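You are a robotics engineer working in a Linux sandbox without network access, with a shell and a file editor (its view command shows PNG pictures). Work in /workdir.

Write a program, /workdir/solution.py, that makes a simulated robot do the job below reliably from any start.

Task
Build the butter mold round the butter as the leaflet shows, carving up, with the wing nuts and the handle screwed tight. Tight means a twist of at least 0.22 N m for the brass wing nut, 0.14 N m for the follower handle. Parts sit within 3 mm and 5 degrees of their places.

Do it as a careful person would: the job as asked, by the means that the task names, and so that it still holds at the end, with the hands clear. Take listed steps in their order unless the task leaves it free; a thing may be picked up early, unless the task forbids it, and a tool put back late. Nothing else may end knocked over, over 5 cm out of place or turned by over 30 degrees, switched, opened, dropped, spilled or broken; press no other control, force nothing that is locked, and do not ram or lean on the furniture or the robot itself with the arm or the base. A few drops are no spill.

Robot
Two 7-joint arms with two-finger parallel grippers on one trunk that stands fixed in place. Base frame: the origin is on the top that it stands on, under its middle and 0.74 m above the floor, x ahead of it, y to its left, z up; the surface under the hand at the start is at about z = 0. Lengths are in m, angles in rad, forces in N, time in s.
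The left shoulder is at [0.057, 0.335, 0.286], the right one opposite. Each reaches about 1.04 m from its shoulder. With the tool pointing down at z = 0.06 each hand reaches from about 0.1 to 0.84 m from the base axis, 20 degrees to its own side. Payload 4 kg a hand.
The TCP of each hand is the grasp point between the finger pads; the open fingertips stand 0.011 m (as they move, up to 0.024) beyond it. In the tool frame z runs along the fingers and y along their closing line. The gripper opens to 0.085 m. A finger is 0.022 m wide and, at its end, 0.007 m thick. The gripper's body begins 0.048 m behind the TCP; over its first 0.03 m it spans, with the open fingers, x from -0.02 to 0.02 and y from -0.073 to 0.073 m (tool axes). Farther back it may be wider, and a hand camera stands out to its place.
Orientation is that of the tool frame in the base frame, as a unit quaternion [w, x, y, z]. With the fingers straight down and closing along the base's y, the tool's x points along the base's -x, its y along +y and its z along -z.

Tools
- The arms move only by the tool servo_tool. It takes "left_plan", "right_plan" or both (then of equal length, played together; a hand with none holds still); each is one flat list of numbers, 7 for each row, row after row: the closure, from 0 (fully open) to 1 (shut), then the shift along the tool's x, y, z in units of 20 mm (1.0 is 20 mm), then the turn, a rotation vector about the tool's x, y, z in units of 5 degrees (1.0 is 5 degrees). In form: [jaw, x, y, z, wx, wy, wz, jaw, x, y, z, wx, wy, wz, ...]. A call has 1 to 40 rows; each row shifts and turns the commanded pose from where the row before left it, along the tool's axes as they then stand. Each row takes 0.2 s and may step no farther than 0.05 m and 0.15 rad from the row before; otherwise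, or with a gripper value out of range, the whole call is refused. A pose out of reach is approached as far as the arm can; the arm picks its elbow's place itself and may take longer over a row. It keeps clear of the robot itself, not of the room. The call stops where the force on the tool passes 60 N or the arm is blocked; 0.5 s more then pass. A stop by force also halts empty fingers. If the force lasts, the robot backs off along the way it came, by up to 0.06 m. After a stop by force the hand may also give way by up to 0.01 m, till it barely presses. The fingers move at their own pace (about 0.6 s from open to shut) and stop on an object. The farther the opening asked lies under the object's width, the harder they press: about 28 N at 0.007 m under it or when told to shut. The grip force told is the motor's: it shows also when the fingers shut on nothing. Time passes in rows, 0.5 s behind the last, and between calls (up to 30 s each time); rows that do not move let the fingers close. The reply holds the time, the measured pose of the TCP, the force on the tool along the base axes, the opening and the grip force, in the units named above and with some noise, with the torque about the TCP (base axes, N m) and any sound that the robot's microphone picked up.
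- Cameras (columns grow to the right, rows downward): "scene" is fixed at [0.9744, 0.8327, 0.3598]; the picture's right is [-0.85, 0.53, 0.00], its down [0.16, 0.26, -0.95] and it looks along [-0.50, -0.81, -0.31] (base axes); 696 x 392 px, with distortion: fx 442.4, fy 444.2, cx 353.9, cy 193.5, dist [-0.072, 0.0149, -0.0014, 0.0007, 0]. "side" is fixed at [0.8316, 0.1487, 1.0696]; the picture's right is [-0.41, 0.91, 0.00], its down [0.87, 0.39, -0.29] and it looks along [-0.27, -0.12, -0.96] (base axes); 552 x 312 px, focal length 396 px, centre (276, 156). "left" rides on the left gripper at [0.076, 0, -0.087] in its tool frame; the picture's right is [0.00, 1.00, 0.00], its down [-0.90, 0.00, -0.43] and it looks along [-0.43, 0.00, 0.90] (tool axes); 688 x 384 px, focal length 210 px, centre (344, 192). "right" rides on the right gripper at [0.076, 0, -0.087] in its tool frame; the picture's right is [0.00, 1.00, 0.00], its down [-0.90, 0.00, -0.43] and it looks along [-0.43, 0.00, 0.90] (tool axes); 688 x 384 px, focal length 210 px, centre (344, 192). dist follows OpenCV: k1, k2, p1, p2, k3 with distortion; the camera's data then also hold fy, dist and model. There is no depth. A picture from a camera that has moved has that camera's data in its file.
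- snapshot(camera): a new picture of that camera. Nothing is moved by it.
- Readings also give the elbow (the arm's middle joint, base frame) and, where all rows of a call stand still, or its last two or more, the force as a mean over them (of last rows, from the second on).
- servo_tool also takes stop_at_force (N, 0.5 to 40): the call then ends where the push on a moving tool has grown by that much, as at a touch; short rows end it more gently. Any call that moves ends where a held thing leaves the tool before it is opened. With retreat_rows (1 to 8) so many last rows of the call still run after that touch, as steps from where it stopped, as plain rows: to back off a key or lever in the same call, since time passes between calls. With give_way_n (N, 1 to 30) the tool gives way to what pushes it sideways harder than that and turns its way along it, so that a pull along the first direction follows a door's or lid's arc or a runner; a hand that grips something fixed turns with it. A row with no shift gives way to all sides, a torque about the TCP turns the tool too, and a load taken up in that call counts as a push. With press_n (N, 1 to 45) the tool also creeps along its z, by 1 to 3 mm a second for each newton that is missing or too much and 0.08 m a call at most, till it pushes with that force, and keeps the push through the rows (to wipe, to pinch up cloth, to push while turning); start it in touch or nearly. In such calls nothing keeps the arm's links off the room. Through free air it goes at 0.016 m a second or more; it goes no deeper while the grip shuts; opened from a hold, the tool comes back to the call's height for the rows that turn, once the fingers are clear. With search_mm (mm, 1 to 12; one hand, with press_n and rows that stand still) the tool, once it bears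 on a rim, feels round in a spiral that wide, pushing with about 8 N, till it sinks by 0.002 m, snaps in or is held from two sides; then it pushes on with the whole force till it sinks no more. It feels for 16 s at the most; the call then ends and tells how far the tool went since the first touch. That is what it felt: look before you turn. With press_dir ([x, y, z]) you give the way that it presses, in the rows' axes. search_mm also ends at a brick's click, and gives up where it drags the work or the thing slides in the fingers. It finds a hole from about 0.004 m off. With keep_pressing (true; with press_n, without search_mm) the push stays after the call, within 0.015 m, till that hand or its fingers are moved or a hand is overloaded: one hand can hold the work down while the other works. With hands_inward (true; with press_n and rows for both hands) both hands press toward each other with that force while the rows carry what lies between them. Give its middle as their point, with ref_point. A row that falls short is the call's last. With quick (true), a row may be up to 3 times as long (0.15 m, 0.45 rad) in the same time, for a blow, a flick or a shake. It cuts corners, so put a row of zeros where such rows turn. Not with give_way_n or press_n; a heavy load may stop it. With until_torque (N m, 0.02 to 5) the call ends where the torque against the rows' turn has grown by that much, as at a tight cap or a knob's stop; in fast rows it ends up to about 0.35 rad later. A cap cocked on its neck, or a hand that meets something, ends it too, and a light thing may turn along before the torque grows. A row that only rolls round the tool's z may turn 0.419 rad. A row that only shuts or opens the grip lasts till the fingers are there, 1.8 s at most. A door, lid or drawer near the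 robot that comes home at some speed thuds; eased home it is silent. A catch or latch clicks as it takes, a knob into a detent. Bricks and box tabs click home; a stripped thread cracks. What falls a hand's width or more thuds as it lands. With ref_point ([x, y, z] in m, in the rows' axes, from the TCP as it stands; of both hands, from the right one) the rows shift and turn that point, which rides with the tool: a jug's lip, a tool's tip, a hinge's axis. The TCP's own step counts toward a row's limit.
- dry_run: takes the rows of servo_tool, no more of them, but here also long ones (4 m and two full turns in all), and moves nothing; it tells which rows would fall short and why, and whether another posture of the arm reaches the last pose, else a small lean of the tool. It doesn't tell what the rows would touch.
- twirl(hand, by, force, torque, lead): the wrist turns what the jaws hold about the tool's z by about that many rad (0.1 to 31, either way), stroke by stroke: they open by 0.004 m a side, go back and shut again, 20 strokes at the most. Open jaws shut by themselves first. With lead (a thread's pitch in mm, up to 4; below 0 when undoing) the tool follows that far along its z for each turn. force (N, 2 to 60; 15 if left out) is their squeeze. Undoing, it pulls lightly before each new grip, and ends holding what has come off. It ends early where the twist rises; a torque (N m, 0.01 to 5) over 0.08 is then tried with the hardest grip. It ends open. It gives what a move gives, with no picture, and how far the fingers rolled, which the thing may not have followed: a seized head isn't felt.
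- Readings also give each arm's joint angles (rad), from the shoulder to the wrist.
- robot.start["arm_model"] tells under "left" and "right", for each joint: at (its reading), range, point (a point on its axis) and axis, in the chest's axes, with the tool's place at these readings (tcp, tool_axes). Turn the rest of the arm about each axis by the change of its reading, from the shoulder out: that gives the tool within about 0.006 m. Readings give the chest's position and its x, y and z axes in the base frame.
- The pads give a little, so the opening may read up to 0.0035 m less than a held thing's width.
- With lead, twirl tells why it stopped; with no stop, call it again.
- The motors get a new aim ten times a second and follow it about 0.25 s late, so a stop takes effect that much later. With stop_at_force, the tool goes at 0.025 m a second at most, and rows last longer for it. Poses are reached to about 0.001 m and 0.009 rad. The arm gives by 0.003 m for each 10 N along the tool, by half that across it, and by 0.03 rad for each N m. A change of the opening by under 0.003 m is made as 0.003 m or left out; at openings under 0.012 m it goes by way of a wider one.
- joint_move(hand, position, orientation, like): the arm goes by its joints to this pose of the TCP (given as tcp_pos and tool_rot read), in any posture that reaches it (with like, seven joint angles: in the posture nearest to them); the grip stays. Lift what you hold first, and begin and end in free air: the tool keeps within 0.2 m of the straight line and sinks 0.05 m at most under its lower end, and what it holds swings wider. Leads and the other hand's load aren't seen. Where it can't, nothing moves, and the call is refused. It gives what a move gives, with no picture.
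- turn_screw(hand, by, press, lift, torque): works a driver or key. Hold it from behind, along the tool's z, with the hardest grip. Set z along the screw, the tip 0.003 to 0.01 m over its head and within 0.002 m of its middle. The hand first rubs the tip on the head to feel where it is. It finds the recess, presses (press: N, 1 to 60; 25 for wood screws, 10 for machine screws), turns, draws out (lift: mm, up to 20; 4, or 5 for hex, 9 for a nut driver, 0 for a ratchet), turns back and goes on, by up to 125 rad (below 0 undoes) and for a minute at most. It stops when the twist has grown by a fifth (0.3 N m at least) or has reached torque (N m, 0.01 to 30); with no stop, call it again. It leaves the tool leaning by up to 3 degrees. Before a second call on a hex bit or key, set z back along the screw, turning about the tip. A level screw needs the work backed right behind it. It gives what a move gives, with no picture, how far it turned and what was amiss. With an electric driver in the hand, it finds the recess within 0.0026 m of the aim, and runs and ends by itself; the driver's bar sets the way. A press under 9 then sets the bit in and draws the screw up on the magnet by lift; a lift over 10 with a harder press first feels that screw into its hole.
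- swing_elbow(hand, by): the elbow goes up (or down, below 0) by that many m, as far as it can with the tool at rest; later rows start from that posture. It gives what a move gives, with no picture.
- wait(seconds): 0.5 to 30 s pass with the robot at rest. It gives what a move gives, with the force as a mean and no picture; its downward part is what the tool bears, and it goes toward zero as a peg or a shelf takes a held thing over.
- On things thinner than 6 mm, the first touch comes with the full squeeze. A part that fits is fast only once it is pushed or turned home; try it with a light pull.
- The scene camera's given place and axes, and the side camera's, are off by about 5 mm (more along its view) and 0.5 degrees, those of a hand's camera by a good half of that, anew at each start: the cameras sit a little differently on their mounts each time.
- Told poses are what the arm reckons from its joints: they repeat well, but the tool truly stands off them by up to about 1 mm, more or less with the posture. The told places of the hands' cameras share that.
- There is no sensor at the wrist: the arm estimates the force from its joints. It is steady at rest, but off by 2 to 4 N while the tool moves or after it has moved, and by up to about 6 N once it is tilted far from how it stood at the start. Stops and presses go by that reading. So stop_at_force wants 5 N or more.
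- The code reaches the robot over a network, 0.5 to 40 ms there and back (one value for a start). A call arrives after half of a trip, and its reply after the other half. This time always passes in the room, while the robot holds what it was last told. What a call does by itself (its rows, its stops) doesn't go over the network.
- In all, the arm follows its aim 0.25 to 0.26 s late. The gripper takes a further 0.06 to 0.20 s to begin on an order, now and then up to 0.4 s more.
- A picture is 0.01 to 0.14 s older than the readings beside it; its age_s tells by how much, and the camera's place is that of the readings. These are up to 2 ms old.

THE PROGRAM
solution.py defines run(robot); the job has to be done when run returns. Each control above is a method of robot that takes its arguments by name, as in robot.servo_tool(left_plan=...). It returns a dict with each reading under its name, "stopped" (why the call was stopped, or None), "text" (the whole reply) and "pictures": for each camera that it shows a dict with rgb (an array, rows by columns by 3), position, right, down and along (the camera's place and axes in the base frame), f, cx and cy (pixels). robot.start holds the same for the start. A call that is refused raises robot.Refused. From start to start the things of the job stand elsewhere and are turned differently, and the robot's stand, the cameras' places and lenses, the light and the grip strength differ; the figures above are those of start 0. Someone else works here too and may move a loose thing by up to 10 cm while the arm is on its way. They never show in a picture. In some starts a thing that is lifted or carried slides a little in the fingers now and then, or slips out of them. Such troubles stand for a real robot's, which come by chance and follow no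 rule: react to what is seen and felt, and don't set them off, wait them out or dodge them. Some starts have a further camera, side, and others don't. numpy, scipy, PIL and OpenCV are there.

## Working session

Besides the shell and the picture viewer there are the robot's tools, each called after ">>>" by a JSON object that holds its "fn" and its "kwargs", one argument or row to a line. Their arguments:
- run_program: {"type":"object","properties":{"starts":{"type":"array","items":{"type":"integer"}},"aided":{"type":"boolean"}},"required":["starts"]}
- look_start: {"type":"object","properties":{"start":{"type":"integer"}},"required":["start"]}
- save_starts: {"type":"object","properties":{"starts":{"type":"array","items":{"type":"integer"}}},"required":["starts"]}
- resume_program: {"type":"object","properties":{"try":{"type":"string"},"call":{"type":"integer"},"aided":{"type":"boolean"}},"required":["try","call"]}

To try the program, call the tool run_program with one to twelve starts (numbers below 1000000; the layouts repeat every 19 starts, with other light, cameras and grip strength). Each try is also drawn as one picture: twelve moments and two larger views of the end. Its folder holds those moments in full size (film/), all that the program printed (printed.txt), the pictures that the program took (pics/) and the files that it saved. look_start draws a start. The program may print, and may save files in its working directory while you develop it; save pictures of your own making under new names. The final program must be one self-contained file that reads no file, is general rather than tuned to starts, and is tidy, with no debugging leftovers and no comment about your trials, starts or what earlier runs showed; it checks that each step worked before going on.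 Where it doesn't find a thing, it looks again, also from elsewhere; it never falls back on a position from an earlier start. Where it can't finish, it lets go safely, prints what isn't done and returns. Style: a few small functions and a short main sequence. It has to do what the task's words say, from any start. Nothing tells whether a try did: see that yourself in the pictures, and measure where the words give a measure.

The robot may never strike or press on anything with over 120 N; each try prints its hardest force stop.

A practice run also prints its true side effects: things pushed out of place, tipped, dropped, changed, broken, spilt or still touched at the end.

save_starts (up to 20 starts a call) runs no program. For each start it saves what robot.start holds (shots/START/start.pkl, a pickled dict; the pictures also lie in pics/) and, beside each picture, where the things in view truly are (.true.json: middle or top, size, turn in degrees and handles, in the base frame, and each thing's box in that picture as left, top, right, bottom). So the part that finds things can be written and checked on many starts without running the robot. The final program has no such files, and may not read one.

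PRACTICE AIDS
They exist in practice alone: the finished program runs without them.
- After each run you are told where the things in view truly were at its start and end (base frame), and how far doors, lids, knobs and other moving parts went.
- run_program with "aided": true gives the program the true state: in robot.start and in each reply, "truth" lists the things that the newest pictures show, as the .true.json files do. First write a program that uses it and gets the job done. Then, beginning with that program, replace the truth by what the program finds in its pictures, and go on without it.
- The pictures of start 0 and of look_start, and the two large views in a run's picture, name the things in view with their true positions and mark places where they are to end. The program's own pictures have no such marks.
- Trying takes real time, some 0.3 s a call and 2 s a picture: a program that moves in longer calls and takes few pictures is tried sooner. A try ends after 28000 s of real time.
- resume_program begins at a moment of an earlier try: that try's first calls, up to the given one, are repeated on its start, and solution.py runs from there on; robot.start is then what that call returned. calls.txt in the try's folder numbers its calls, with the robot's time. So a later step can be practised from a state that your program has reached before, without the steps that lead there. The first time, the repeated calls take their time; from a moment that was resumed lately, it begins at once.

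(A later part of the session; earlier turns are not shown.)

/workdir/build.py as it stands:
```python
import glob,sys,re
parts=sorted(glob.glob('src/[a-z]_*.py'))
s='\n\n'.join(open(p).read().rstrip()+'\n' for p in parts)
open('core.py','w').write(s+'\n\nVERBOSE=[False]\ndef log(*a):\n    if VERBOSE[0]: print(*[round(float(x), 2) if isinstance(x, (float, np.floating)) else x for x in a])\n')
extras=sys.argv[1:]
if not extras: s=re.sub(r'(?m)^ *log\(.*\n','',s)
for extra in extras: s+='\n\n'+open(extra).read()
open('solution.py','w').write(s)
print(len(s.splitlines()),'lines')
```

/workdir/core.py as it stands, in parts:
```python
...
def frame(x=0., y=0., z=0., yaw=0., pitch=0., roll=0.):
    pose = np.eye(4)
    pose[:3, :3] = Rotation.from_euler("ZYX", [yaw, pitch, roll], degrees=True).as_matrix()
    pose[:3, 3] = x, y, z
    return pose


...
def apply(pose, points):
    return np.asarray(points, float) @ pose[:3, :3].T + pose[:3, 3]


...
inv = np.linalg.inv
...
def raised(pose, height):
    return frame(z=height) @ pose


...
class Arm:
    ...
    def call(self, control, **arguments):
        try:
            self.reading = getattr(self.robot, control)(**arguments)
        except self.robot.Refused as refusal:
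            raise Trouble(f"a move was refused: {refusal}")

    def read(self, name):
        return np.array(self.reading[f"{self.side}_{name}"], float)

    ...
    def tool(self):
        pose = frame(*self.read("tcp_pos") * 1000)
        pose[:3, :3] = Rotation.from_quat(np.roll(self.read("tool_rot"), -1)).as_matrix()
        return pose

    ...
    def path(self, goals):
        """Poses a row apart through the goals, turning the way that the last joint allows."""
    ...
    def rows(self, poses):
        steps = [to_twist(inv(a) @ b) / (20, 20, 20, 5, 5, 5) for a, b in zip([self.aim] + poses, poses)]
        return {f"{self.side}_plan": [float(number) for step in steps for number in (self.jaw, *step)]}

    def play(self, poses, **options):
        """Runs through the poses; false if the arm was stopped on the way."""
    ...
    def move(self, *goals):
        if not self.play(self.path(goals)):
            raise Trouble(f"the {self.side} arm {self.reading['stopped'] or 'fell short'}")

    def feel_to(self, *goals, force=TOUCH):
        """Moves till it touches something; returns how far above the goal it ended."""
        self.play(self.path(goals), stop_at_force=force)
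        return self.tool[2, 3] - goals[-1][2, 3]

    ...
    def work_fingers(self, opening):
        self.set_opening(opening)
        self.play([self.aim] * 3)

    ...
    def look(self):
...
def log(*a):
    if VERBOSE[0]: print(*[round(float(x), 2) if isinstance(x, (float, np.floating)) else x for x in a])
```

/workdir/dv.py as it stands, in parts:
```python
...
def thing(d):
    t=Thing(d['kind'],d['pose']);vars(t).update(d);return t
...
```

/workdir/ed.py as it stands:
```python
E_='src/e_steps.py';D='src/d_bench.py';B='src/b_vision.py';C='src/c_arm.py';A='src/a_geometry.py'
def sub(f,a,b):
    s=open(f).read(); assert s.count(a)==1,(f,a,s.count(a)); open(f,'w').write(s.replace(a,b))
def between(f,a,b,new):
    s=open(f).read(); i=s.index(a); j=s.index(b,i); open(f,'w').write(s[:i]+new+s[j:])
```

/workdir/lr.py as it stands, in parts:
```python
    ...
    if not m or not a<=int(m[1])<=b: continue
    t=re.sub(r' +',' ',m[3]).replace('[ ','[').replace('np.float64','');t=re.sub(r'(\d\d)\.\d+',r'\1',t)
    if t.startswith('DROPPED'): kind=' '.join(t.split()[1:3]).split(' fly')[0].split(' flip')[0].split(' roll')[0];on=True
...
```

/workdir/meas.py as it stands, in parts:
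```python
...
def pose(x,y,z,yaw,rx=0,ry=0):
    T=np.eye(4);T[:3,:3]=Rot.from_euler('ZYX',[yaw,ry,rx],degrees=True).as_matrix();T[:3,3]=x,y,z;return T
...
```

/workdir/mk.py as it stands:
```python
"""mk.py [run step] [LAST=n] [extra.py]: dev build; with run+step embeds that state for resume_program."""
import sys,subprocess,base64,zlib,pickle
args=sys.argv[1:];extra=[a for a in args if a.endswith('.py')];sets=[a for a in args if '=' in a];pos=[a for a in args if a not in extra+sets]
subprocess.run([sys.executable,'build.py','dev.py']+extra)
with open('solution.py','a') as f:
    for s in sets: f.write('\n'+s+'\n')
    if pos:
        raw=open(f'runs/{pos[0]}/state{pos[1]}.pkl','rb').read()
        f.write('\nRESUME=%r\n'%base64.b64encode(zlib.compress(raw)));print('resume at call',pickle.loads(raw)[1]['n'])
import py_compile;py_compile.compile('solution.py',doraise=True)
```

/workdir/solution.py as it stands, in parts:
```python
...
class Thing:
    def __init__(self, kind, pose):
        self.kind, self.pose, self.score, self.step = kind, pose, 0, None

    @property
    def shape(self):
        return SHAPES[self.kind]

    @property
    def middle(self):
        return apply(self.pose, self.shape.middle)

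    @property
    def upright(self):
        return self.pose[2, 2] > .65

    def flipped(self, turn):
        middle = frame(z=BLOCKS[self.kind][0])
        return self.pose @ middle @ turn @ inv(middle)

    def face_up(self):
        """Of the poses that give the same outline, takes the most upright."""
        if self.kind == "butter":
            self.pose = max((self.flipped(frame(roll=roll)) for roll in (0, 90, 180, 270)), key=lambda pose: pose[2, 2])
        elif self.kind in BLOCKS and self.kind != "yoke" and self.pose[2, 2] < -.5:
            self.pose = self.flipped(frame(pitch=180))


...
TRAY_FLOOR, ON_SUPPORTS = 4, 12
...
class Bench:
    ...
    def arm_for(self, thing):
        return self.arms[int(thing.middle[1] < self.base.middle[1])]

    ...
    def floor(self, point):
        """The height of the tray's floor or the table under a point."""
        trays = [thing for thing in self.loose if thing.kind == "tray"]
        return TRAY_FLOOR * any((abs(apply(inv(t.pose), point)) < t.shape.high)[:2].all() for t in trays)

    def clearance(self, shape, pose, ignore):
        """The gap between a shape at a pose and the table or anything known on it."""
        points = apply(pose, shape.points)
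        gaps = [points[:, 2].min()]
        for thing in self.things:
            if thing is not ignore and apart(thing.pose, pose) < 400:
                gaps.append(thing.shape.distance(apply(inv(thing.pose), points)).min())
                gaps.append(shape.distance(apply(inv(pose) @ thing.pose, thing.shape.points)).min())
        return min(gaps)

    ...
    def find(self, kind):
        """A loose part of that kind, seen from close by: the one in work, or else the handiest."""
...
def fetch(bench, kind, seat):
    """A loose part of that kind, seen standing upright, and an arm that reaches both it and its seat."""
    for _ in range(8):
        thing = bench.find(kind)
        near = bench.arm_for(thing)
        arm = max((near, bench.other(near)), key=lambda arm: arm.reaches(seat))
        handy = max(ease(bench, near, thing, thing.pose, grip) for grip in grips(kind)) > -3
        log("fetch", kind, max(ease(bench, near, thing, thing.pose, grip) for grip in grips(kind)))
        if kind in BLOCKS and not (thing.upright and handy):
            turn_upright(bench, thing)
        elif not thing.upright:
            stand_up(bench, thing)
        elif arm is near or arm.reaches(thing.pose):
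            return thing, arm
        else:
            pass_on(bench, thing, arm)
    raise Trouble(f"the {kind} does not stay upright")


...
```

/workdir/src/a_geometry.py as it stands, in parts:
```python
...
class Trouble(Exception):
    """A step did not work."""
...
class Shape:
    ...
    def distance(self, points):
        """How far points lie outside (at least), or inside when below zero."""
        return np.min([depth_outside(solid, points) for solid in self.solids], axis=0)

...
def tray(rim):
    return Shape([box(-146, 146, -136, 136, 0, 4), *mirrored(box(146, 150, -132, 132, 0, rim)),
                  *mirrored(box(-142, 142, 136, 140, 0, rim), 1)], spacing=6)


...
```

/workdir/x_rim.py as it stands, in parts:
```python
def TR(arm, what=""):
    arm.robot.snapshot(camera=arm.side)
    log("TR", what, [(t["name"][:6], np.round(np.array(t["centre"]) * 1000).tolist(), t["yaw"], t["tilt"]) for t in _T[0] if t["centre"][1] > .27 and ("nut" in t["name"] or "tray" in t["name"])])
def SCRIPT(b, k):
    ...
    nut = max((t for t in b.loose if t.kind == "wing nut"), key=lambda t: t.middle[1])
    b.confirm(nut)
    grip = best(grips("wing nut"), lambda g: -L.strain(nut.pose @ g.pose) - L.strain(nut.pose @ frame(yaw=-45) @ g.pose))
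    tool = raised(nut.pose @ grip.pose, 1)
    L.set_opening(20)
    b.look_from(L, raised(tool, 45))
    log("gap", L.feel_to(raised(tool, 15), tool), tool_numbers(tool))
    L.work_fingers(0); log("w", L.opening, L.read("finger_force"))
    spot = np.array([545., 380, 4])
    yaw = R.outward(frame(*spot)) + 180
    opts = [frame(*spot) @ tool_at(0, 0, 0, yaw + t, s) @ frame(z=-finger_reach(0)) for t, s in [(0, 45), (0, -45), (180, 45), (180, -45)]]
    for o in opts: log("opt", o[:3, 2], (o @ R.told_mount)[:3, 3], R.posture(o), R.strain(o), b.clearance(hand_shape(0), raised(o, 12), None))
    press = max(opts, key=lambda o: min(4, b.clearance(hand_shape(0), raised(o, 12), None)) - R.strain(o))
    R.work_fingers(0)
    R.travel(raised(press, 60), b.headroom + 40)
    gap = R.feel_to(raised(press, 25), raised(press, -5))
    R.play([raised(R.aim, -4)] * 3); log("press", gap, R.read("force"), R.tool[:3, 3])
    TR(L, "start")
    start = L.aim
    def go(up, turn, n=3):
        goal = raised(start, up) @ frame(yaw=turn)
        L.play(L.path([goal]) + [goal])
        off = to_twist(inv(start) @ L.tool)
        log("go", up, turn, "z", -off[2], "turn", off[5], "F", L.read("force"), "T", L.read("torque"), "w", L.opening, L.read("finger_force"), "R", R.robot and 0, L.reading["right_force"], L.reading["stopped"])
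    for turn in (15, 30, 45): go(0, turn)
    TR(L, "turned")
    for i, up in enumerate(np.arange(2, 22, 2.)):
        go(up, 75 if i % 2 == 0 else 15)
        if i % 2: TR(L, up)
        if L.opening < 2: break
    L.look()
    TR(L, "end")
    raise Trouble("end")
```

View /workdir/runs/039_start141/film.png

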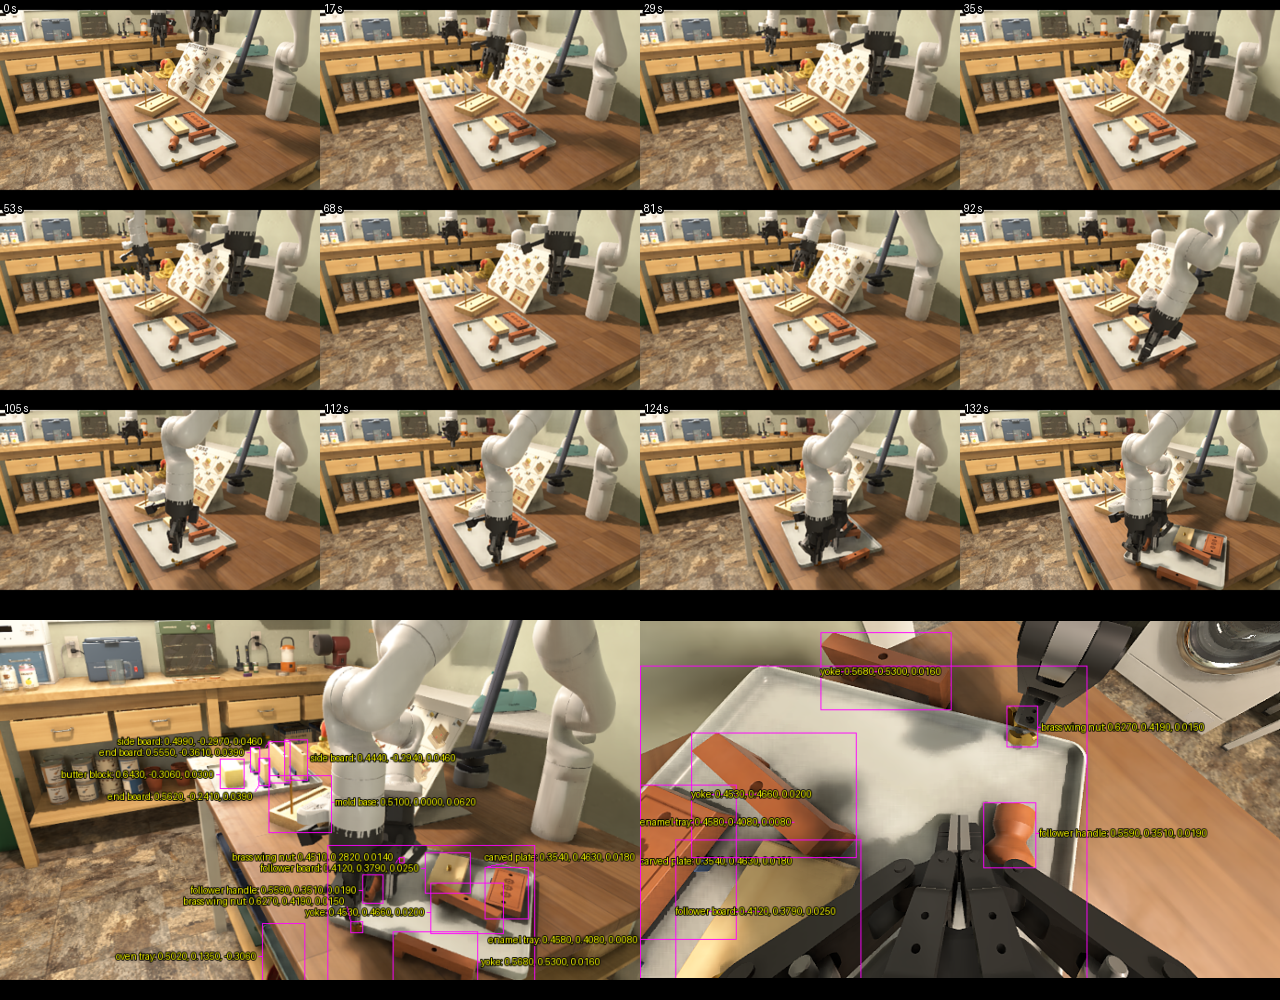

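```bash
cd /workdir; python - <<'E'
s=open('x_rim.py').read()
s=s.replace("R.play([raised(R.aim, -4)] * 3)","R.play([raised(R.aim, -5), raised(R.aim, -10)] + [raised(R.aim, -14)] * 2)")
i=s.index("    def go(");j=s.index("    L.look()\n")
s=s[:i]+'''    def go(goal, what):
        L.play(L.path([goal]) + [goal])
        off = (L.tool - start)[:3, 3]
        log("go", what, off, "F", L.read("force"), "T", L.read("torque"), "w", L.opening, L.read("finger_force"), L.reading["right_force"], (L.reading["stopped"] or "")[:80])
    def free():
        TR(L)
        return any("nut" in t["name"] and t["centre"][1] > .37 and (t["centre"][2] > .03 or abs(t["centre"][1] - .418) > .012) for t in _T[0])
    def regrip():
        L.work_fingers(20); L.move(raised(start, 15)); L.feel_to(start); L.work_fingers(0)
    for up in (2, 4, 6, 8, 10, 13, 16, 20, 25):
        go(raised(start, up), up)
        if L.opening < 2: break
    if not free():
        regrip()
        pivot = frame(*apply(nut.pose, (0, 0, 5)))
        for i, up in enumerate((3, 4, 5, 6, 7, 8, 10, 12, 14, 17, 20)):
            go(raised(pivot @ frame(roll=8 * (-1) ** i) @ inv(pivot) @ start, up), ("rock", up))
            if L.opening < 2: break
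        if not free():
            regrip()
            for y in (2, 4, 6, 8, 10, 13, 16):
                go(frame(y=-y) @ start, ("side", y))
                if L.opening < 2: break
'''+s[j:]
open('x_rim.py','w').write(s)
E
python mk.py 037_start141 1 LAST=3 x_rim.py
```

```text
1883 lines
resume at call 51
```

>>> {"fn": "resume_program", "kwargs": {
  "try": "037_start141",
  "call": 51,
  "aided": true
}}

```text
start 141: the program ran to its end; ended at 132 s after 29 calls; force stops 0; side effects: butter tray is still touched; mold nut is still touched; picture: runs/040_start141/film.png
truly, at the start (base frame, m): mold base middle [0.51, 0.0, 0.062], turned 27.0 degrees; carved plate middle [0.435, 0.225, 0.018], turned 90.0 degrees; butter block middle [0.643, -0.306, 0.03], turned 87.0 degrees; side board middle [0.444, -0.294, 0.046], turned 87.0 degrees; end board middle [0.555, -0.361, 0.039], turned 87.0 degrees; yoke middle [0.475, 0.332, 0.02], turned 90.0 degrees; side board middle [0.499, -0.297, 0.046], turned 87.0 degrees; end board middle [0.562, -0.241, 0.039], turned 87.0 degrees; yoke middle [0.516, 0.449, 0.016], turned -77.0 degrees; follower board middle [0.53, 0.225, 0.025], turned 90.0 degrees; brass wing nut middle [0.63, 0.195, 0.014], turned 90.0 degrees; brass wing nut middle [0.631, 0.418, 0.015], turned -45.0 degrees; follower handle middle [0.595, 0.33, 0.019], turned 48.0 degrees; butter mold leaflet middle [0.245, -0.04, 0.133], turned 88.0 degrees; enamel tray middle [0.554, -0.301, 0.01], turned 87.0 degrees; enamel tray middle [0.535, 0.28, 0.008], turned 90.0 degrees
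truly, at the end (base frame, m): mold base middle [0.51, 0.0, 0.062], turned 27.0 degrees; carved plate middle [0.434, 0.226, 0.022], turned 90.0 degrees; butter block middle [0.643, -0.306, 0.03], turned 87.0 degrees; side board middle [0.444, -0.294, 0.046], turned 87.0 degrees; end board middle [0.555, -0.361, 0.039], turned 87.0 degrees; yoke middle [0.474, 0.331, 0.027], turned 89.0 degrees; side board middle [0.499, -0.297, 0.046], turned 87.0 degrees; end board middle [0.562, -0.241, 0.039], turned 87.0 degrees; yoke middle [0.516, 0.449, 0.016], turned -77.0 degrees; follower board middle [0.528, 0.226, 0.036], turned 90.0 degrees; brass wing nut middle [0.629, 0.196, 0.033], turned 90.0 degrees; brass wing nut middle [0.63, 0.42, 0.035], turned -45.0 degrees; follower handle middle [0.57, 0.36, 0.034], turned 130.0 degrees; enamel tray middle [0.535, 0.281, 0.02], turned 90.0 degrees; oven tray middle [0.502, 0.135, -0.306], turned 90.0 degrees
FAILED Trouble('end')
[]
```

```bash
cd /workdir; grep -E "press|TR|go |Trouble" runs/040_start141/log.txt | sed 's/  */ /g;s/np.float64//g' | sed -E 's/([0-9]\.[0-9][0-9])[0-9]+/\1/g' | cut -c1-200
```

```text
66 122 press 12.28 [-2.6 -4.3 14.2] [535.5 367.9 27.9]
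67 122 TR start [('brass ', [632.0, 419.0, 15.0], -45.0, 0), ('enamel', [536.0, 281.0, 8.0], 90.0, 0)]
68 123 go 2 [0.48 0.79 0.28] F [ 2.5 1.2 -4.1] T [ 0.37 -0.29 -0.29] w 4.0 30.4 [-2.0, -3.2, 14.1] 
69 124 go 4 [0.48 0.79 0.28] F [ 3.9 1.5 -7.4] T [ 0.35 -0.35 -0.28] w 4.0 30.6 [-2.0, -3.3, 14.2] 
70 125 go 6 [-0.32 1.19 0.08] F [ 4.1 3. -10.6] T [ 0.24 -0.43 -0.3 ] w 4.0 30.5 [-2.4, -3.4, 14.1] 
71 126 go 8 [-1.02 1.79 0.88] F [ 5.6 2.3 -11.7] T [ 0.34 -0.18 -0.32] w 4.0 30.8 [-2.9, -3.3, 14.4] 
72 126 go 10 [-0.92 1.59 1.68] F [ 3.7 1.6 -12. ] T [ 0.47 -0.28 -0.39] w 4.0 30.5 [-3.3, -3.7, 15.3] 
73 127 go 13 [-1.02 1.49 11.48] F [ 5.5 2.3 -18.2] T [ 0.38 0. -0.03] w 4.0 30.8 [-4.4, -5.9, 20.4] 
74 128 go 16 [-1.42 1.59 13.88] F [ 5.9 3.2 -19.5] T [ 0.36 0.04 -0.13] w 4.0 30.3 [-5.3, -5.6, 20.6] 
75 129 go 20 [-1.82 1.59 16.78] F [ 4.2 3.2 -20.5] T [ 0.3 -0.28 -0.19] w 4.0 30.6 [-5.4, -7.0, 22.0] 
76 130 go 25 [-1.72 1.39 20.78] F [ 3.5 2.8 -20.4] T [ 0.44 -0.42 -0.28] w 4.0 30.5 [-6.0, -7.6, 24.7] 
77 130 TR [('brass ', [630.0, 420.0, 35.0], -45.0, 4), ('enamel', [535.0, 281.0, 20.0], 90.0, 5)]
80 131 TR end [('brass ', [630.0, 420.0, 35.0], -45.0, 4), ('enamel', [535.0, 281.0, 20.0], 90.0, 5)]
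 raise Trouble("end")
<run_path>.Trouble: end
```

```bash
cd /workdir && python - <<'E'
s=open('x_rim.py').read()
s=s.replace("R.play([raised(R.aim, -5), raised(R.aim, -10)] + [raised(R.aim, -14)] * 2)","R.play([R.aim] * 10, press_n=45, press_dir=(-R.aim[2, :3]).tolist(), keep_pressing=True)")
s=s.replace("[545., 380, 4]","[584., 400, 4]")
s=s.replace("(2, 4, 6, 8, 10, 13, 16, 20, 25)","(4, 8, 12, 16, 20, 24, 28, 32)")
s=s.replace("        if L.opening < 2: break\n    if not free():","        if L.opening < 2 or L.tool[2, 3] - start[2, 3] > 16: break\n    if not free():")
s=s.replace("(3, 4, 5, 6, 7, 8, 10, 12, 14, 17, 20)","(3, 5, 7, 9, 11, 13, 15, 17, 19)").replace("(2, 4, 6, 8, 10, 13, 16)","(3, 6, 9, 12, 16, 20)")
s=s.replace('''return any("nut" in t["name"] and t["centre"][1] > .37 and (t["centre"][2] > .03 or abs(t["centre"][1] - .418) > .012) for t in _T[0])''','''return any("nut" in t["name"] and t["centre"][1] > .37 and t["centre"][2] > .027 and t["tilt"] < 2 for t in _T[0])''')
open('x_rim.py','w').write(s)
E
python mk.py 037_start141 1 LAST=3 x_rim.py
```

```text
1883 lines
resume at call 51
```

>>> {"fn": "resume_program", "kwargs": {
  "try": "037_start141",
  "call": 51,
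  "aided": true
}}

```text
start 141: the program ran to its end; ended at 148 s after 43 calls; force stops 0; side effects: butter tray is still touched; mold nut is still touched; picture: runs/041_start141/film.png
truly, at the start (base frame, m): mold base middle [0.51, 0.0, 0.062], turned 27.0 degrees; carved plate middle [0.435, 0.225, 0.018], turned 90.0 degrees; butter block middle [0.643, -0.306, 0.03], turned 87.0 degrees; side board middle [0.444, -0.294, 0.046], turned 87.0 degrees; end board middle [0.555, -0.361, 0.039], turned 87.0 degrees; yoke middle [0.475, 0.332, 0.02], turned 90.0 degrees; side board middle [0.499, -0.297, 0.046], turned 87.0 degrees; end board middle [0.562, -0.241, 0.039], turned 87.0 degrees; yoke middle [0.516, 0.449, 0.016], turned -77.0 degrees; follower board middle [0.53, 0.225, 0.025], turned 90.0 degrees; brass wing nut middle [0.63, 0.195, 0.014], turned 90.0 degrees; brass wing nut middle [0.631, 0.418, 0.015], turned -45.0 degrees; follower handle middle [0.595, 0.33, 0.019], turned 48.0 degrees; butter mold leaflet middle [0.245, -0.04, 0.133], turned 88.0 degrees; enamel tray middle [0.554, -0.301, 0.01], turned 87.0 degrees; enamel tray middle [0.535, 0.28, 0.008], turned 90.0 degrees
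truly, at the end (base frame, m): mold base middle [0.51, 0.0, 0.062], turned 27.0 degrees; carved plate middle [0.431, 0.219, 0.018], turned 89.0 degrees; butter block middle [0.643, -0.306, 0.03], turned 87.0 degrees; side board middle [0.444, -0.294, 0.046], turned 87.0 degrees; end board middle [0.555, -0.361, 0.039], turned 87.0 degrees; yoke middle [0.472, 0.325, 0.02], turned 89.0 degrees; side board middle [0.499, -0.297, 0.046], turned 87.0 degrees; end board middle [0.562, -0.241, 0.039], turned 87.0 degrees; yoke middle [0.516, 0.449, 0.016], turned -77.0 degrees; follower board middle [0.524, 0.217, 0.025], turned 89.0 degrees; brass wing nut middle [0.625, 0.186, 0.014], turned 89.0 degrees; brass wing nut middle [0.631, 0.41, 0.015], turned -46.0 degrees; follower handle middle [0.567, 0.355, 0.019], turned 127.0 degrees; enamel tray middle [0.532, 0.273, 0.008], turned 89.0 degrees; oven tray middle [0.502, 0.135, -0.306], turned 90.0 degrees
FAILED Trouble('end')
[]
```

```bash
cd /workdir; grep -E "press|TR|go |Trouble" runs/041_start141/log.txt | sed 's/  */ /g;s/np.float64//g' | sed -E 's/([0-9]\.[0-9][0-9])[0-9]+/\1/g' | cut -c1-200
```

```text
66 123 press 12.08 [0.2 0.1 1.5] [578.9 394.9 27.7]
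67 123 TR start [('brass ', [633.0, 422.0, 15.0], -45.0, 0), ('enamel', [537.0, 283.0, 8.0], 90.0, 0)]
68 124 go 4 [1.48 2.99 0.48] F [ 2.2 -0.1 -6.2] T [ 0.18 0.03 -0.07] w 4.0 30.0 [-1.3, -1.0, 3.6] 
69 125 go 8 [1.68 3.19 4.28] F [ 2.1 0.7 -9.3] T [ 0.18 0.14 -0.35] w 4.0 30.6 [-2.0, -1.7, 6.2] 
70 126 go 12 [2.08 3.59 7.88] F [ 3.2 0. -11.5] T [ 0.41 0.01 -0.33] w 4.0 30.0 [-2.4, -2.6, 8.5] 
71 127 go 16 [ 1.88 3.69 10.78] F [ 4.2 1.1 -14.2] T [ 0.31 0.11 -0.31] w 4.0 30.4 [-2.7, -3.7, 10.0] 
72 128 go 20 [ 1.78 4.09 13.98] F [ 3. 1.6 -14.8] T [ 0.27 -0.26 -0.34] w 4.0 30.8 [-4.1, -4.3, 12.9] 
73 129 go 24 [ 1.48 4.19 16.88] F [ 3.1 2.3 -15. ] T [ 0.18 -0.3 -0.28] w 4.0 30.3 [-2.1, -4.2, 14.2] 
74 129 TR [('brass ', [633.0, 423.0, 31.0], -45.0, 3), ('enamel', [537.0, 285.0, 18.0], 90.0, 4)]
79 135 go ('rock', 3) [ 0.58 -5.21 8.08] F [ 4. -0.6 -3.7] T [ 0.68 0.07 -0.12] w 3.7 28.9 [-0.7, -0.6, 4.2] 
80 137 go ('rock', 5) [ 0.28 2.49 11.48] F [-0.7 -0.5 -1.6] T [ 0.18 -0.25 -0.03] w 0.0 27.5 [0.4, 0.7, 2.1] stopped in row 4 (left hand): the held thing left the tool; the commanded pose i
81 137 TR [('brass ', [629.0, 419.0, 15.0], -45.0, 0), ('enamel', [533.0, 281.0, 8.0], 90.0, 0)]
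86 142 go ('side', 3) [ 0.08 -1.61 0.08] F [-0.5 1.5 -0.5] T [ 0.19 -0.01 -0.01] w 4.0 30.6 [0.2, -0.1, 1.0] 
87 143 go ('side', 6) [ 0.08 -4.31 0.18] F [ 2.5 0.8 -0.9] T [ 0.45 0.29 -0.08] w 4.0 30.3 [0.0, -1.9, 1.6] 
88 144 go ('side', 9) [ 0.18 -5.61 0.08] F [ 1.7 5.2 -1.5] T [ 0.18 0.2 -0.17] w 4.0 30.3 [-0.5, -3.0, 1.4] 
89 145 go ('side', 12) [ 0.58 -6.91 -0.02] F [1.6 6.7 0.2] T [ 0.26 -0.08 -0.17] w 4.0 30.5 [-1.6, -5.0, 3.5] 
90 146 go ('side', 16) [ 1.28 -8.91 0.38] F [ 2.3 7.4 -0.8] T [ 0.41 0.01 -0.24] w 4.3 30.5 [-2.4, -7.3, 3.2] 
91 147 go ('side', 20) [ 1.28 -10.51 0.28] F [ 4.2 10.6 -0.9] T [ 0.39 -0.06 -0.47] w 4.3 30.7 [-3.5, -9.6, 4.6] 
94 148 TR end [('brass ', [631.0, 410.0, 15.0], -46.0, 0), ('enamel', [532.0, 273.0, 8.0], 89.0, 0)]
 raise Trouble("end")
<run_path>.Trouble: end
```

```bash
cd /workdir && awk '/^== 65 /,/^== 67 /' runs/041_start141/texts.log | grep -v "^left\|chest\|elbow" | cut -c1-500; grep "^66 " runs/041_start141/calls.log
```

```text
== 65 servo_tool 
 t: 120.7
right_tcp_pos: [0.5733, 0.3868, 0.028]
right_tool_rot: [-0.175, 0.822, 0.42, 0.341]
right_force: [-0.5, -0.7, 3.0]
right_torque: [-0.15, 0.23, 0.2]
right_grip_width: 0.0
right_finger_force: 27.5
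right_joint angles: [0.887, 1.258, -0.166, 0.897, 0.49, 0.222, -0.363]
right joints allow a turn about the tool's z of: [3.84, -3.84]
stopped in row 2 (right hand): the force on the tool changed by as much as was asked; the commanded pose now lies on the row's line, as far along as the tool got
== 66 servo_tool 
 t: 123.7
right_tcp_pos: [0.5789, 0.3949, 0.0277]
right_tool_rot: [-0.189, 0.812, 0.415, 0.365]
right_force: [0.2, 0.1, 1.5]
right_mean force: [-7.31, -10.59, 27.05]
right_torque: [-0.15, 0.27, 0.18]
right_grip_width: 0.0
right_finger_force: 27.1
right_joint angles: [0.908, 1.272, -0.106, 0.908, 0.475, 0.131, -0.393]
right joints allow a turn about the tool's z of: [4.014, -4.014]
stops so far: 1
stopped in row 10 (right hand): the arm was blocked; the commanded pose is now the measured one
== 67 snapshot 
66 servo_tool {'right_plan': 10, 'press_n': 45, 'press_dir': [-0.7083194025966227, 0.001261273886625447, 0.705890949859358], 'keep_pressing': True} p [578.9 394.9  27.7] F [0.2, 0.1, 1.5] T [-0.15, 0.27, 0.18] w 0.0 27.1 q7 -0.393 STOP stopped in row 10 (right hand): the arm was blocked; the commanded pose is now the measured one
```

```bash
cd /workdir && python - <<'E'
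s=open('x_rim.py').read()
s=s.replace("R.play([R.aim] * 10, press_n=45, press_dir=(-R.aim[2, :3]).tolist(), keep_pressing=True)","""p0 = R.aim
    def down(z):
        R.call("servo_tool", **R.rows([raised(p0, -z)] * 3)); R.aim = R.tool if R.reading["stopped"] else raised(p0, -z)
        log("press", z, R.read("force"), R.tool[:3, 3], (R.reading["stopped"] or "")[:70])
    for z in (6, 12, 18, 24, 30):
        down(z)
        if R.read("force")[2] > 33: break
    pass""")
s=s.replace("[(0, 45), (0, -45), (180, 45), (180, -45)]","[(0, -39)]").replace("[584., 400, 4]","[572., 388, 4]")
s=s.replace("        L.play(L.path([goal]) + [goal])","        L.call('servo_tool', **L.rows(L.path([goal]) + [goal])); L.aim = L.tool if L.reading['stopped'] else goal")
s=s.replace("(4, 8, 12, 16, 20, 24, 28, 32)","(5, 10, 15, 20, 25, 30, 35, 40, 45, 50)").replace("start[2, 3] > 16","start[2, 3] > 22")
i=s.index("    if not free():\n        regrip()");j=s.index("    L.look()\n")
s=s[:i]+s[j:]
open('x_rim.py','w').write(s)
E
python mk.py 037_start141 1 LAST=3 x_rim.py
```

```text
1879 lines
resume at call 51
```

>>> {"fn": "resume_program", "kwargs": {
  "try": "037_start141",
  "call": 51,
  "aided": true
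}}

```text
start 141: the program ran to its end; ended at 117 s after 13 calls; force stops 0; side effects: butter tray is still touched; mold nut is still touched; picture: runs/042_start141/film.png
truly, at the start (base frame, m): mold base middle [0.51, 0.0, 0.062], turned 27.0 degrees; carved plate middle [0.435, 0.225, 0.018], turned 90.0 degrees; butter block middle [0.643, -0.306, 0.03], turned 87.0 degrees; side board middle [0.444, -0.294, 0.046], turned 87.0 degrees; end board middle [0.555, -0.361, 0.039], turned 87.0 degrees; yoke middle [0.475, 0.332, 0.02], turned 90.0 degrees; side board middle [0.499, -0.297, 0.046], turned 87.0 degrees; end board middle [0.562, -0.241, 0.039], turned 87.0 degrees; yoke middle [0.516, 0.449, 0.016], turned -77.0 degrees; follower board middle [0.53, 0.225, 0.025], turned 90.0 degrees; brass wing nut middle [0.63, 0.195, 0.014], turned 90.0 degrees; brass wing nut middle [0.631, 0.418, 0.015], turned -45.0 degrees; follower handle middle [0.595, 0.33, 0.019], turned 48.0 degrees; butter mold leaflet middle [0.245, -0.04, 0.133], turned 88.0 degrees; enamel tray middle [0.554, -0.301, 0.01], turned 87.0 degrees; enamel tray middle [0.535, 0.28, 0.008], turned 90.0 degrees
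truly, at the end (base frame, m): mold base middle [0.51, 0.0, 0.062], turned 27.0 degrees; carved plate middle [0.439, 0.229, 0.018], turned 90.0 degrees; butter block middle [0.643, -0.306, 0.03], turned 87.0 degrees; side board middle [0.444, -0.294, 0.046], turned 87.0 degrees; end board middle [0.555, -0.361, 0.039], turned 87.0 degrees; yoke middle [0.478, 0.336, 0.02], turned 90.0 degrees; side board middle [0.499, -0.297, 0.046], turned 87.0 degrees; end board middle [0.562, -0.241, 0.039], turned 87.0 degrees; yoke middle [0.516, 0.449, 0.016], turned -77.0 degrees; follower board middle [0.534, 0.229, 0.025], turned 90.0 degrees; brass wing nut middle [0.634, 0.2, 0.014], turned 90.0 degrees; brass wing nut middle [0.634, 0.423, 0.015], turned -45.0 degrees; follower handle middle [0.602, 0.332, 0.019], turned -19.0 degrees; enamel tray middle [0.539, 0.284, 0.008], turned 90.0 degrees
FAILED Trouble('the right arm fell short')
[]
```

```bash
cd /workdir; grep -E "press|TR|go |Trouble|opt" runs/042_start141/log.txt | sed 's/  */ /g;s/np.float64//g' | sed -E 's/([0-9]\.[0-9][0-9])[0-9]+/\1/g' | cut -c1-200
```

```text
62 109 opt [ 0.37 0.51 -0.78] [565.6 379.63 138.72] (array([289.99, -7.91, 412.38]), (45.85), (22.61), (1.46e-14)) 2.23 7.66
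 R.travel(raised(press, 60), b.headroom + 40)
 raise Trouble(f"the {self.side} arm {self.reading['stopped'] or 'fell short'}")
<run_path>.Trouble: the right arm fell short
```

```bash
cd /workdir && sed -i 's/\[(0, -39)\]/[(0, -45)]/; s/\[572., 388, 4\]/[580., 396, 4]/' x_rim.py && python mk.py 037_start141 1 LAST=3 x_rim.py
```

```text
1879 lines
resume at call 51
```

>>> {"fn": "resume_program", "kwargs": {
  "try": "037_start141",
  "call": 51,
  "aided": true
}}

```text
start 141: the program ran to its end; ended at 118 s after 13 calls; force stops 0; side effects: butter tray is still touched; mold nut is still touched; picture: runs/043_start141/film.png
truly, at the start (base frame, m): mold base middle [0.51, 0.0, 0.062], turned 27.0 degrees; carved plate middle [0.435, 0.225, 0.018], turned 90.0 degrees; butter block middle [0.643, -0.306, 0.03], turned 87.0 degrees; side board middle [0.444, -0.294, 0.046], turned 87.0 degrees; end board middle [0.555, -0.361, 0.039], turned 87.0 degrees; yoke middle [0.475, 0.332, 0.02], turned 90.0 degrees; side board middle [0.499, -0.297, 0.046], turned 87.0 degrees; end board middle [0.562, -0.241, 0.039], turned 87.0 degrees; yoke middle [0.516, 0.449, 0.016], turned -77.0 degrees; follower board middle [0.53, 0.225, 0.025], turned 90.0 degrees; brass wing nut middle [0.63, 0.195, 0.014], turned 90.0 degrees; brass wing nut middle [0.631, 0.418, 0.015], turned -45.0 degrees; follower handle middle [0.595, 0.33, 0.019], turned 48.0 degrees; butter mold leaflet middle [0.245, -0.04, 0.133], turned 88.0 degrees; enamel tray middle [0.554, -0.301, 0.01], turned 87.0 degrees; enamel tray middle [0.535, 0.28, 0.008], turned 90.0 degrees
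truly, at the end (base frame, m): mold base middle [0.51, 0.0, 0.062], turned 27.0 degrees; carved plate middle [0.439, 0.229, 0.018], turned 90.0 degrees; butter block middle [0.643, -0.306, 0.03], turned 87.0 degrees; side board middle [0.444, -0.294, 0.046], turned 87.0 degrees; end board middle [0.555, -0.361, 0.039], turned 87.0 degrees; yoke middle [0.479, 0.336, 0.02], turned 90.0 degrees; side board middle [0.499, -0.297, 0.046], turned 87.0 degrees; end board middle [0.562, -0.241, 0.039], turned 87.0 degrees; yoke middle [0.516, 0.449, 0.016], turned -77.0 degrees; follower board middle [0.534, 0.229, 0.025], turned 90.0 degrees; brass wing nut middle [0.634, 0.2, 0.014], turned 90.0 degrees; brass wing nut middle [0.636, 0.424, 0.015], turned -45.0 degrees; follower handle middle [0.602, 0.332, 0.019], turned -20.0 degrees; enamel tray middle [0.54, 0.285, 0.008], turned 90.0 degrees
FAILED Trouble('the right arm stopped in row 27 (right hand): the arm was blocked (hand on the other arm); the commanded pose is now the measured one')
[]
```

```bash
cd /workdir; grep -E "press|TR|go |Trouble|opt" runs/043_start141/log.txt | sed 's/  */ /g;s/np.float64//g' | sed -E 's/([0-9]\.[0-9][0-9])[0-9]+/\1/g' | cut -c1-200
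```

```text
62 109 opt [ 0.41 0.58 -0.71] [565.43 376.24 136.88] (array([290.51, -8.61, 413.22]), (51.12), (11.46), (7.29e-15)) 3.69 6.85
 R.travel(raised(press, 60), b.headroom + 40)
 raise Trouble(f"the {self.side} arm {self.reading['stopped'] or 'fell short'}")
<run_path>.Trouble: the right arm stopped in row 27 (right hand): the arm was blocked (hand on the other arm); the commanded pose is now the measured one
```

```bash
cd /workdir; python - <<'E'
from ed import *
sub(D,'''    def clearance(self, shape, pose, ignore):''','''    def wedged(self, thing):
        """Whether a nut stands with its hub in a tray's rim, so that the tray would come up with it."""
        hub = apply(thing.pose, [(0, 0, 9)])
        return thing.kind == "wing nut" and thing.pose[2, 2] > .99 and any(
            tray.shape.distance(apply(inv(tray.pose), hub))[0] < 1.5 for tray in self.trays)

    def clearance(self, shape, pose, ignore):''')
sub(D,'''    @property
    def headroom(self):''','''    @property
    def trays(self):
        return [thing for thing in self.loose if thing.kind == "tray"]

    @property
    def headroom(self):''')
sub(D,'''        trays = [thing for thing in self.loose if thing.kind == "tray"]
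        return TRAY_FLOOR * any((abs(apply(inv(t.pose), point)) < t.shape.high)[:2].all() for t in trays)''','''        return TRAY_FLOOR * any((abs(apply(inv(t.pose), point)) < t.shape.high)[:2].all() for t in self.trays)''')
sub(E_,'''        thing = bench.find(kind)
        near = bench.arm_for(thing)
''','''        thing = bench.find(kind)
        if bench.wedged(thing):
            raise Trouble(f"the {kind} is wedged in the tray's rim")
        near = bench.arm_for(thing)
''')
E
python build.py; python -m pyflakes solution.py 2>&1 | head; python - <<'E'
import ast,re,collections
s=open('/workdir/solution.py').read();T=ast.parse(s)
for f in ast.walk(T):
    if isinstance(f,ast.FunctionDef):
        st=collections.Counter(n.id for n in ast.walk(f) if isinstance(n,ast.Name) and isinstance(n.ctx,ast.Store))
        ld={n.id for n in ast.walk(f) if isinstance(n,ast.Name) and isinstance(n.ctx,ast.Load)}
        un=[k for k in st if k not in ld and k!='_']+[a.arg for a in f.args.args if a.arg not in ld and a.arg!='self']
        if un: print(f.name,un)
for m in set(re.findall(r'def (\w+)',s))|set(re.findall(r'(?m)^([A-Z_]+) =',s)):
    if len(re.findall(r'\b'+m+r'\b',s))<2: print('unused',m)
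print([ (i+1,len(l)) for i,l in enumerate(s.splitlines()) if len(l)>125])
E
sed -n 1,94p src/a_geometry.py
```

```text
1749 lines
python3.13: No module named pyflakes
pick ['was']
refit_held ['was', 'score']
set_down ['gap']
[(224, 128), (619, 128), (652, 129), (722, 130), (974, 127), (1287, 130), (1312, 128), (1328, 128), (1386, 126), (1387, 131)]
"""Builds the butter mold round the butter, in the order that its leaflet shows.

Lengths are in mm and angles in degrees; a pose is a 4 x 4 matrix in the robot's base frame.
Parts are found by fitting their edges to the pictures of the hand cameras.
"""
import collections
import contextlib
import functools
import itertools
import typing

import cv2
import numpy as np
from scipy.spatial import ConvexHull
from scipy.spatial.transform import Rotation


class Trouble(Exception):
    """A step did not work."""


# ---------------------------------------------------------------- poses

def frame(x=0., y=0., z=0., yaw=0., pitch=0., roll=0.):
    pose = np.eye(4)
    pose[:3, :3] = Rotation.from_euler("ZYX", [yaw, pitch, roll], degrees=True).as_matrix()
    pose[:3, 3] = x, y, z
    return pose


def from_twist(twist):
    """The pose for a shift and a rotation vector."""
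    pose = frame(*twist[:3])
    pose[:3, :3] = Rotation.from_rotvec(twist[3:], degrees=True).as_matrix()
    return pose


def to_twist(pose):
    return np.r_[pose[:3, 3], Rotation.from_matrix(pose[:3, :3]).as_rotvec(degrees=True)]


def apply(pose, points):
    return np.asarray(points, float) @ pose[:3, :3].T + pose[:3, 3]


def heading(vector):
    return np.degrees(np.arctan2(vector[1], vector[0]))


def wrap(angle, period=360):
    return (angle + period / 2) % period - period / 2


def unit(vectors):
    return vectors / np.maximum(np.linalg.norm(vectors, axis=-1, keepdims=True), 1e-9)


def angle_between(a, b):
    return np.degrees(np.arccos(np.clip(unit(a) @ unit(b), -1, 1)))


def apart(a, b):
    """The level distance between two poses."""
    return np.linalg.norm(a[:2, 3] - b[:2, 3])


inv = np.linalg.inv


# ---------------------------------------------------------------- shapes

def box(x0, x1, y0, y1, z0, z1):
    return np.array(list(itertools.product((x0, x1), (y0, y1), (z0, z1))), float)


def rounded(corners, radius):
    """A piece grown by that radius all round."""
    ways = unit(np.array([way for way in itertools.product((-1., 0, 1), repeat=3) if any(way)]))
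    return (corners[:, None] + radius * ways).reshape(-1, 3)


def turned(profile, x=0.):
    """A piece turned on a lathe, from (radius, height) pairs."""
    angles = np.radians(np.arange(0, 360, 15))
    return np.array([(x + r * np.cos(a), r * np.sin(a), z) for r, z in profile for a in angles])


def mirrored(piece, axis=0):
    return [piece, piece * (1 - 2 * np.eye(3)[axis])]


class Shape:
    """A union of convex pieces, with sample points along its edges."""
```

```bash
cd /workdir && cat runs/038_start30*/log.txt | grep " fetch " | grep -v "nut\|handle" | awk '{print $NF, $4}' | sort -n | head -6; grep -c " turn " runs/038_start30*/log.txt | tr '\n' ' '; awk 'length>120 && !/^ *log\(/ {print FILENAME": "FNR": "$0}' src/*.py
```

```text
1.39 plate
2.36 plate
2.48 yoke
3.16 side
3.22 plate
3.25 plate
runs/038_start300/log.txt:0 runs/038_start301/log.txt:0 runs/038_start302/log.txt:0 runs/038_start303/log.txt:0 runs/038_start304/log.txt:0 runs/038_start305/log.txt:0 runs/038_start306/log.txt:0 runs/038_start307/log.txt:0 src/b_vision.py: 40:     back = np.vstack([box(-11, 11, pad + 6, pad + 11, tip - 20, tip - 17), box(-13, 13, pad + 6, pad + 19, tip - 45, tip - 38)])
src/b_vision.py: 111:     pale = ramp(hue, table_hue + 2, table_hue + 7) * ramp(hue, 125, 105) * ramp(saturation, .1, .2) * ramp(value, .3, .5)
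src/b_vision.py: 190:         step = np.linalg.solve((rows.T * w) @ rows + np.diag(prior ** -2.), (rows.T * w) @ errors - so_far * prior ** -2.)
src/b_vision.py: 430:         seeds.append(judged(jiggled(turns, (0, 0, 180)), random.uniform((x0, y0, 0), (x1, y1, top), (25000, 3)), 3.5, 35))
src/b_vision.py: 432:     for blur, number in [(3.5, 800), (3.5, 600), (3, 500), (2.5, 400), (2, 300), (1.5, 200), (1.5, 100), (1, 50), (1, 25)]:
src/b_vision.py: 436:     return [np.block([[turn, middle[:, None]], [np.eye(4)[3]]]) @ frame(*-shape.middle) for turn, middle in zip(turns, middles)]
src/b_vision.py: 469:     for pose in itertools.chain(guesses, *(candidates(kind, views, area, others, max(4, number + 2), fallen) for area in areas)):
src/c_arm.py: 23:     pose[:3, :3] = Rotation.from_matrix(np.transpose([picture[axis] for axis in ("right", "down", "along")])).as_matrix()
src/c_arm.py: 31:     return Shape([*gripper_pieces(opening), camera, turned([(47, -105), (47, -300)]), box(0, 75, -45, 45, -190, -150)], spacing=4)
src/d_bench.py: 86:             ways = sorted(itertools.product((0, -20, 20, -45, 45), (0, 14, -14, 28)), key=lambda way: abs(np.array(way)).sum())
src/d_bench.py: 128:                      for thing in search(kind, views, areas, self.things, self.missing(kind) + 2, (), self.searches > 1)]
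src/d_bench.py: 164:             moves = [inv(self.base.pose) @ pose for pose in candidates("base", views, around(self.base.middle, 150), [], 6)]
src/e_steps.py: 94:     score = refit([thing], [view], bench.things, freedom(thing) * (.1, .1, .1, rocking, rocking, .15), frame(*thing.middle))
src/e_steps.py: 167:     return [Grip(width, lying_tips(along, depth, yaw) @ frame(x), off_floor=depth == 8) for (width, along, depth), yaw, x in ways]
src/e_steps.py: 173:     view = bench.look_from(arm, tool_at(middle[0] - 20, middle[1], max(200, bench.headroom + arm.lowest(DOWN)), 180, -10))
src/e_steps.py: 192:             ways.append((max(mess_at(*foot) for foot in (feet / 4).round() * 4) + (place[2, 3] < TRAY_FLOOR), place @ attitude))
src/e_steps.py: 209:         attitudes = [frame(yaw=turn * arm.sign - heading(lying[:, 2])) @ frame(*-lying[:3, 3]) @ lying for turn in (45, 15, 75)]
src/e_steps.py: 268:     room = hand_shape(round(take.open)).distance(apply(inv(take.pose) @ give.pose, hand_shape(round(give.open)).points)).min()
src/e_steps.py: 269:     return min(room - 18, 0) - 4 * giver.strain(pose @ give.pose) - 4 * bench.other(giver).strain(pose @ take.pose) - take.weakness
src/e_steps.py: 307:     give, take = best(ways, lambda way: merits[way[0]] + (0 if way[0] is way[1] else meeting_ease(bench, arm, *way) - 2))
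src/e_steps.py: 623:     bench.faults += [f"a {thing.kind} is not seen in its seat" for thing in bench.mold[3:] if not sits(bench, thing, views)]
```

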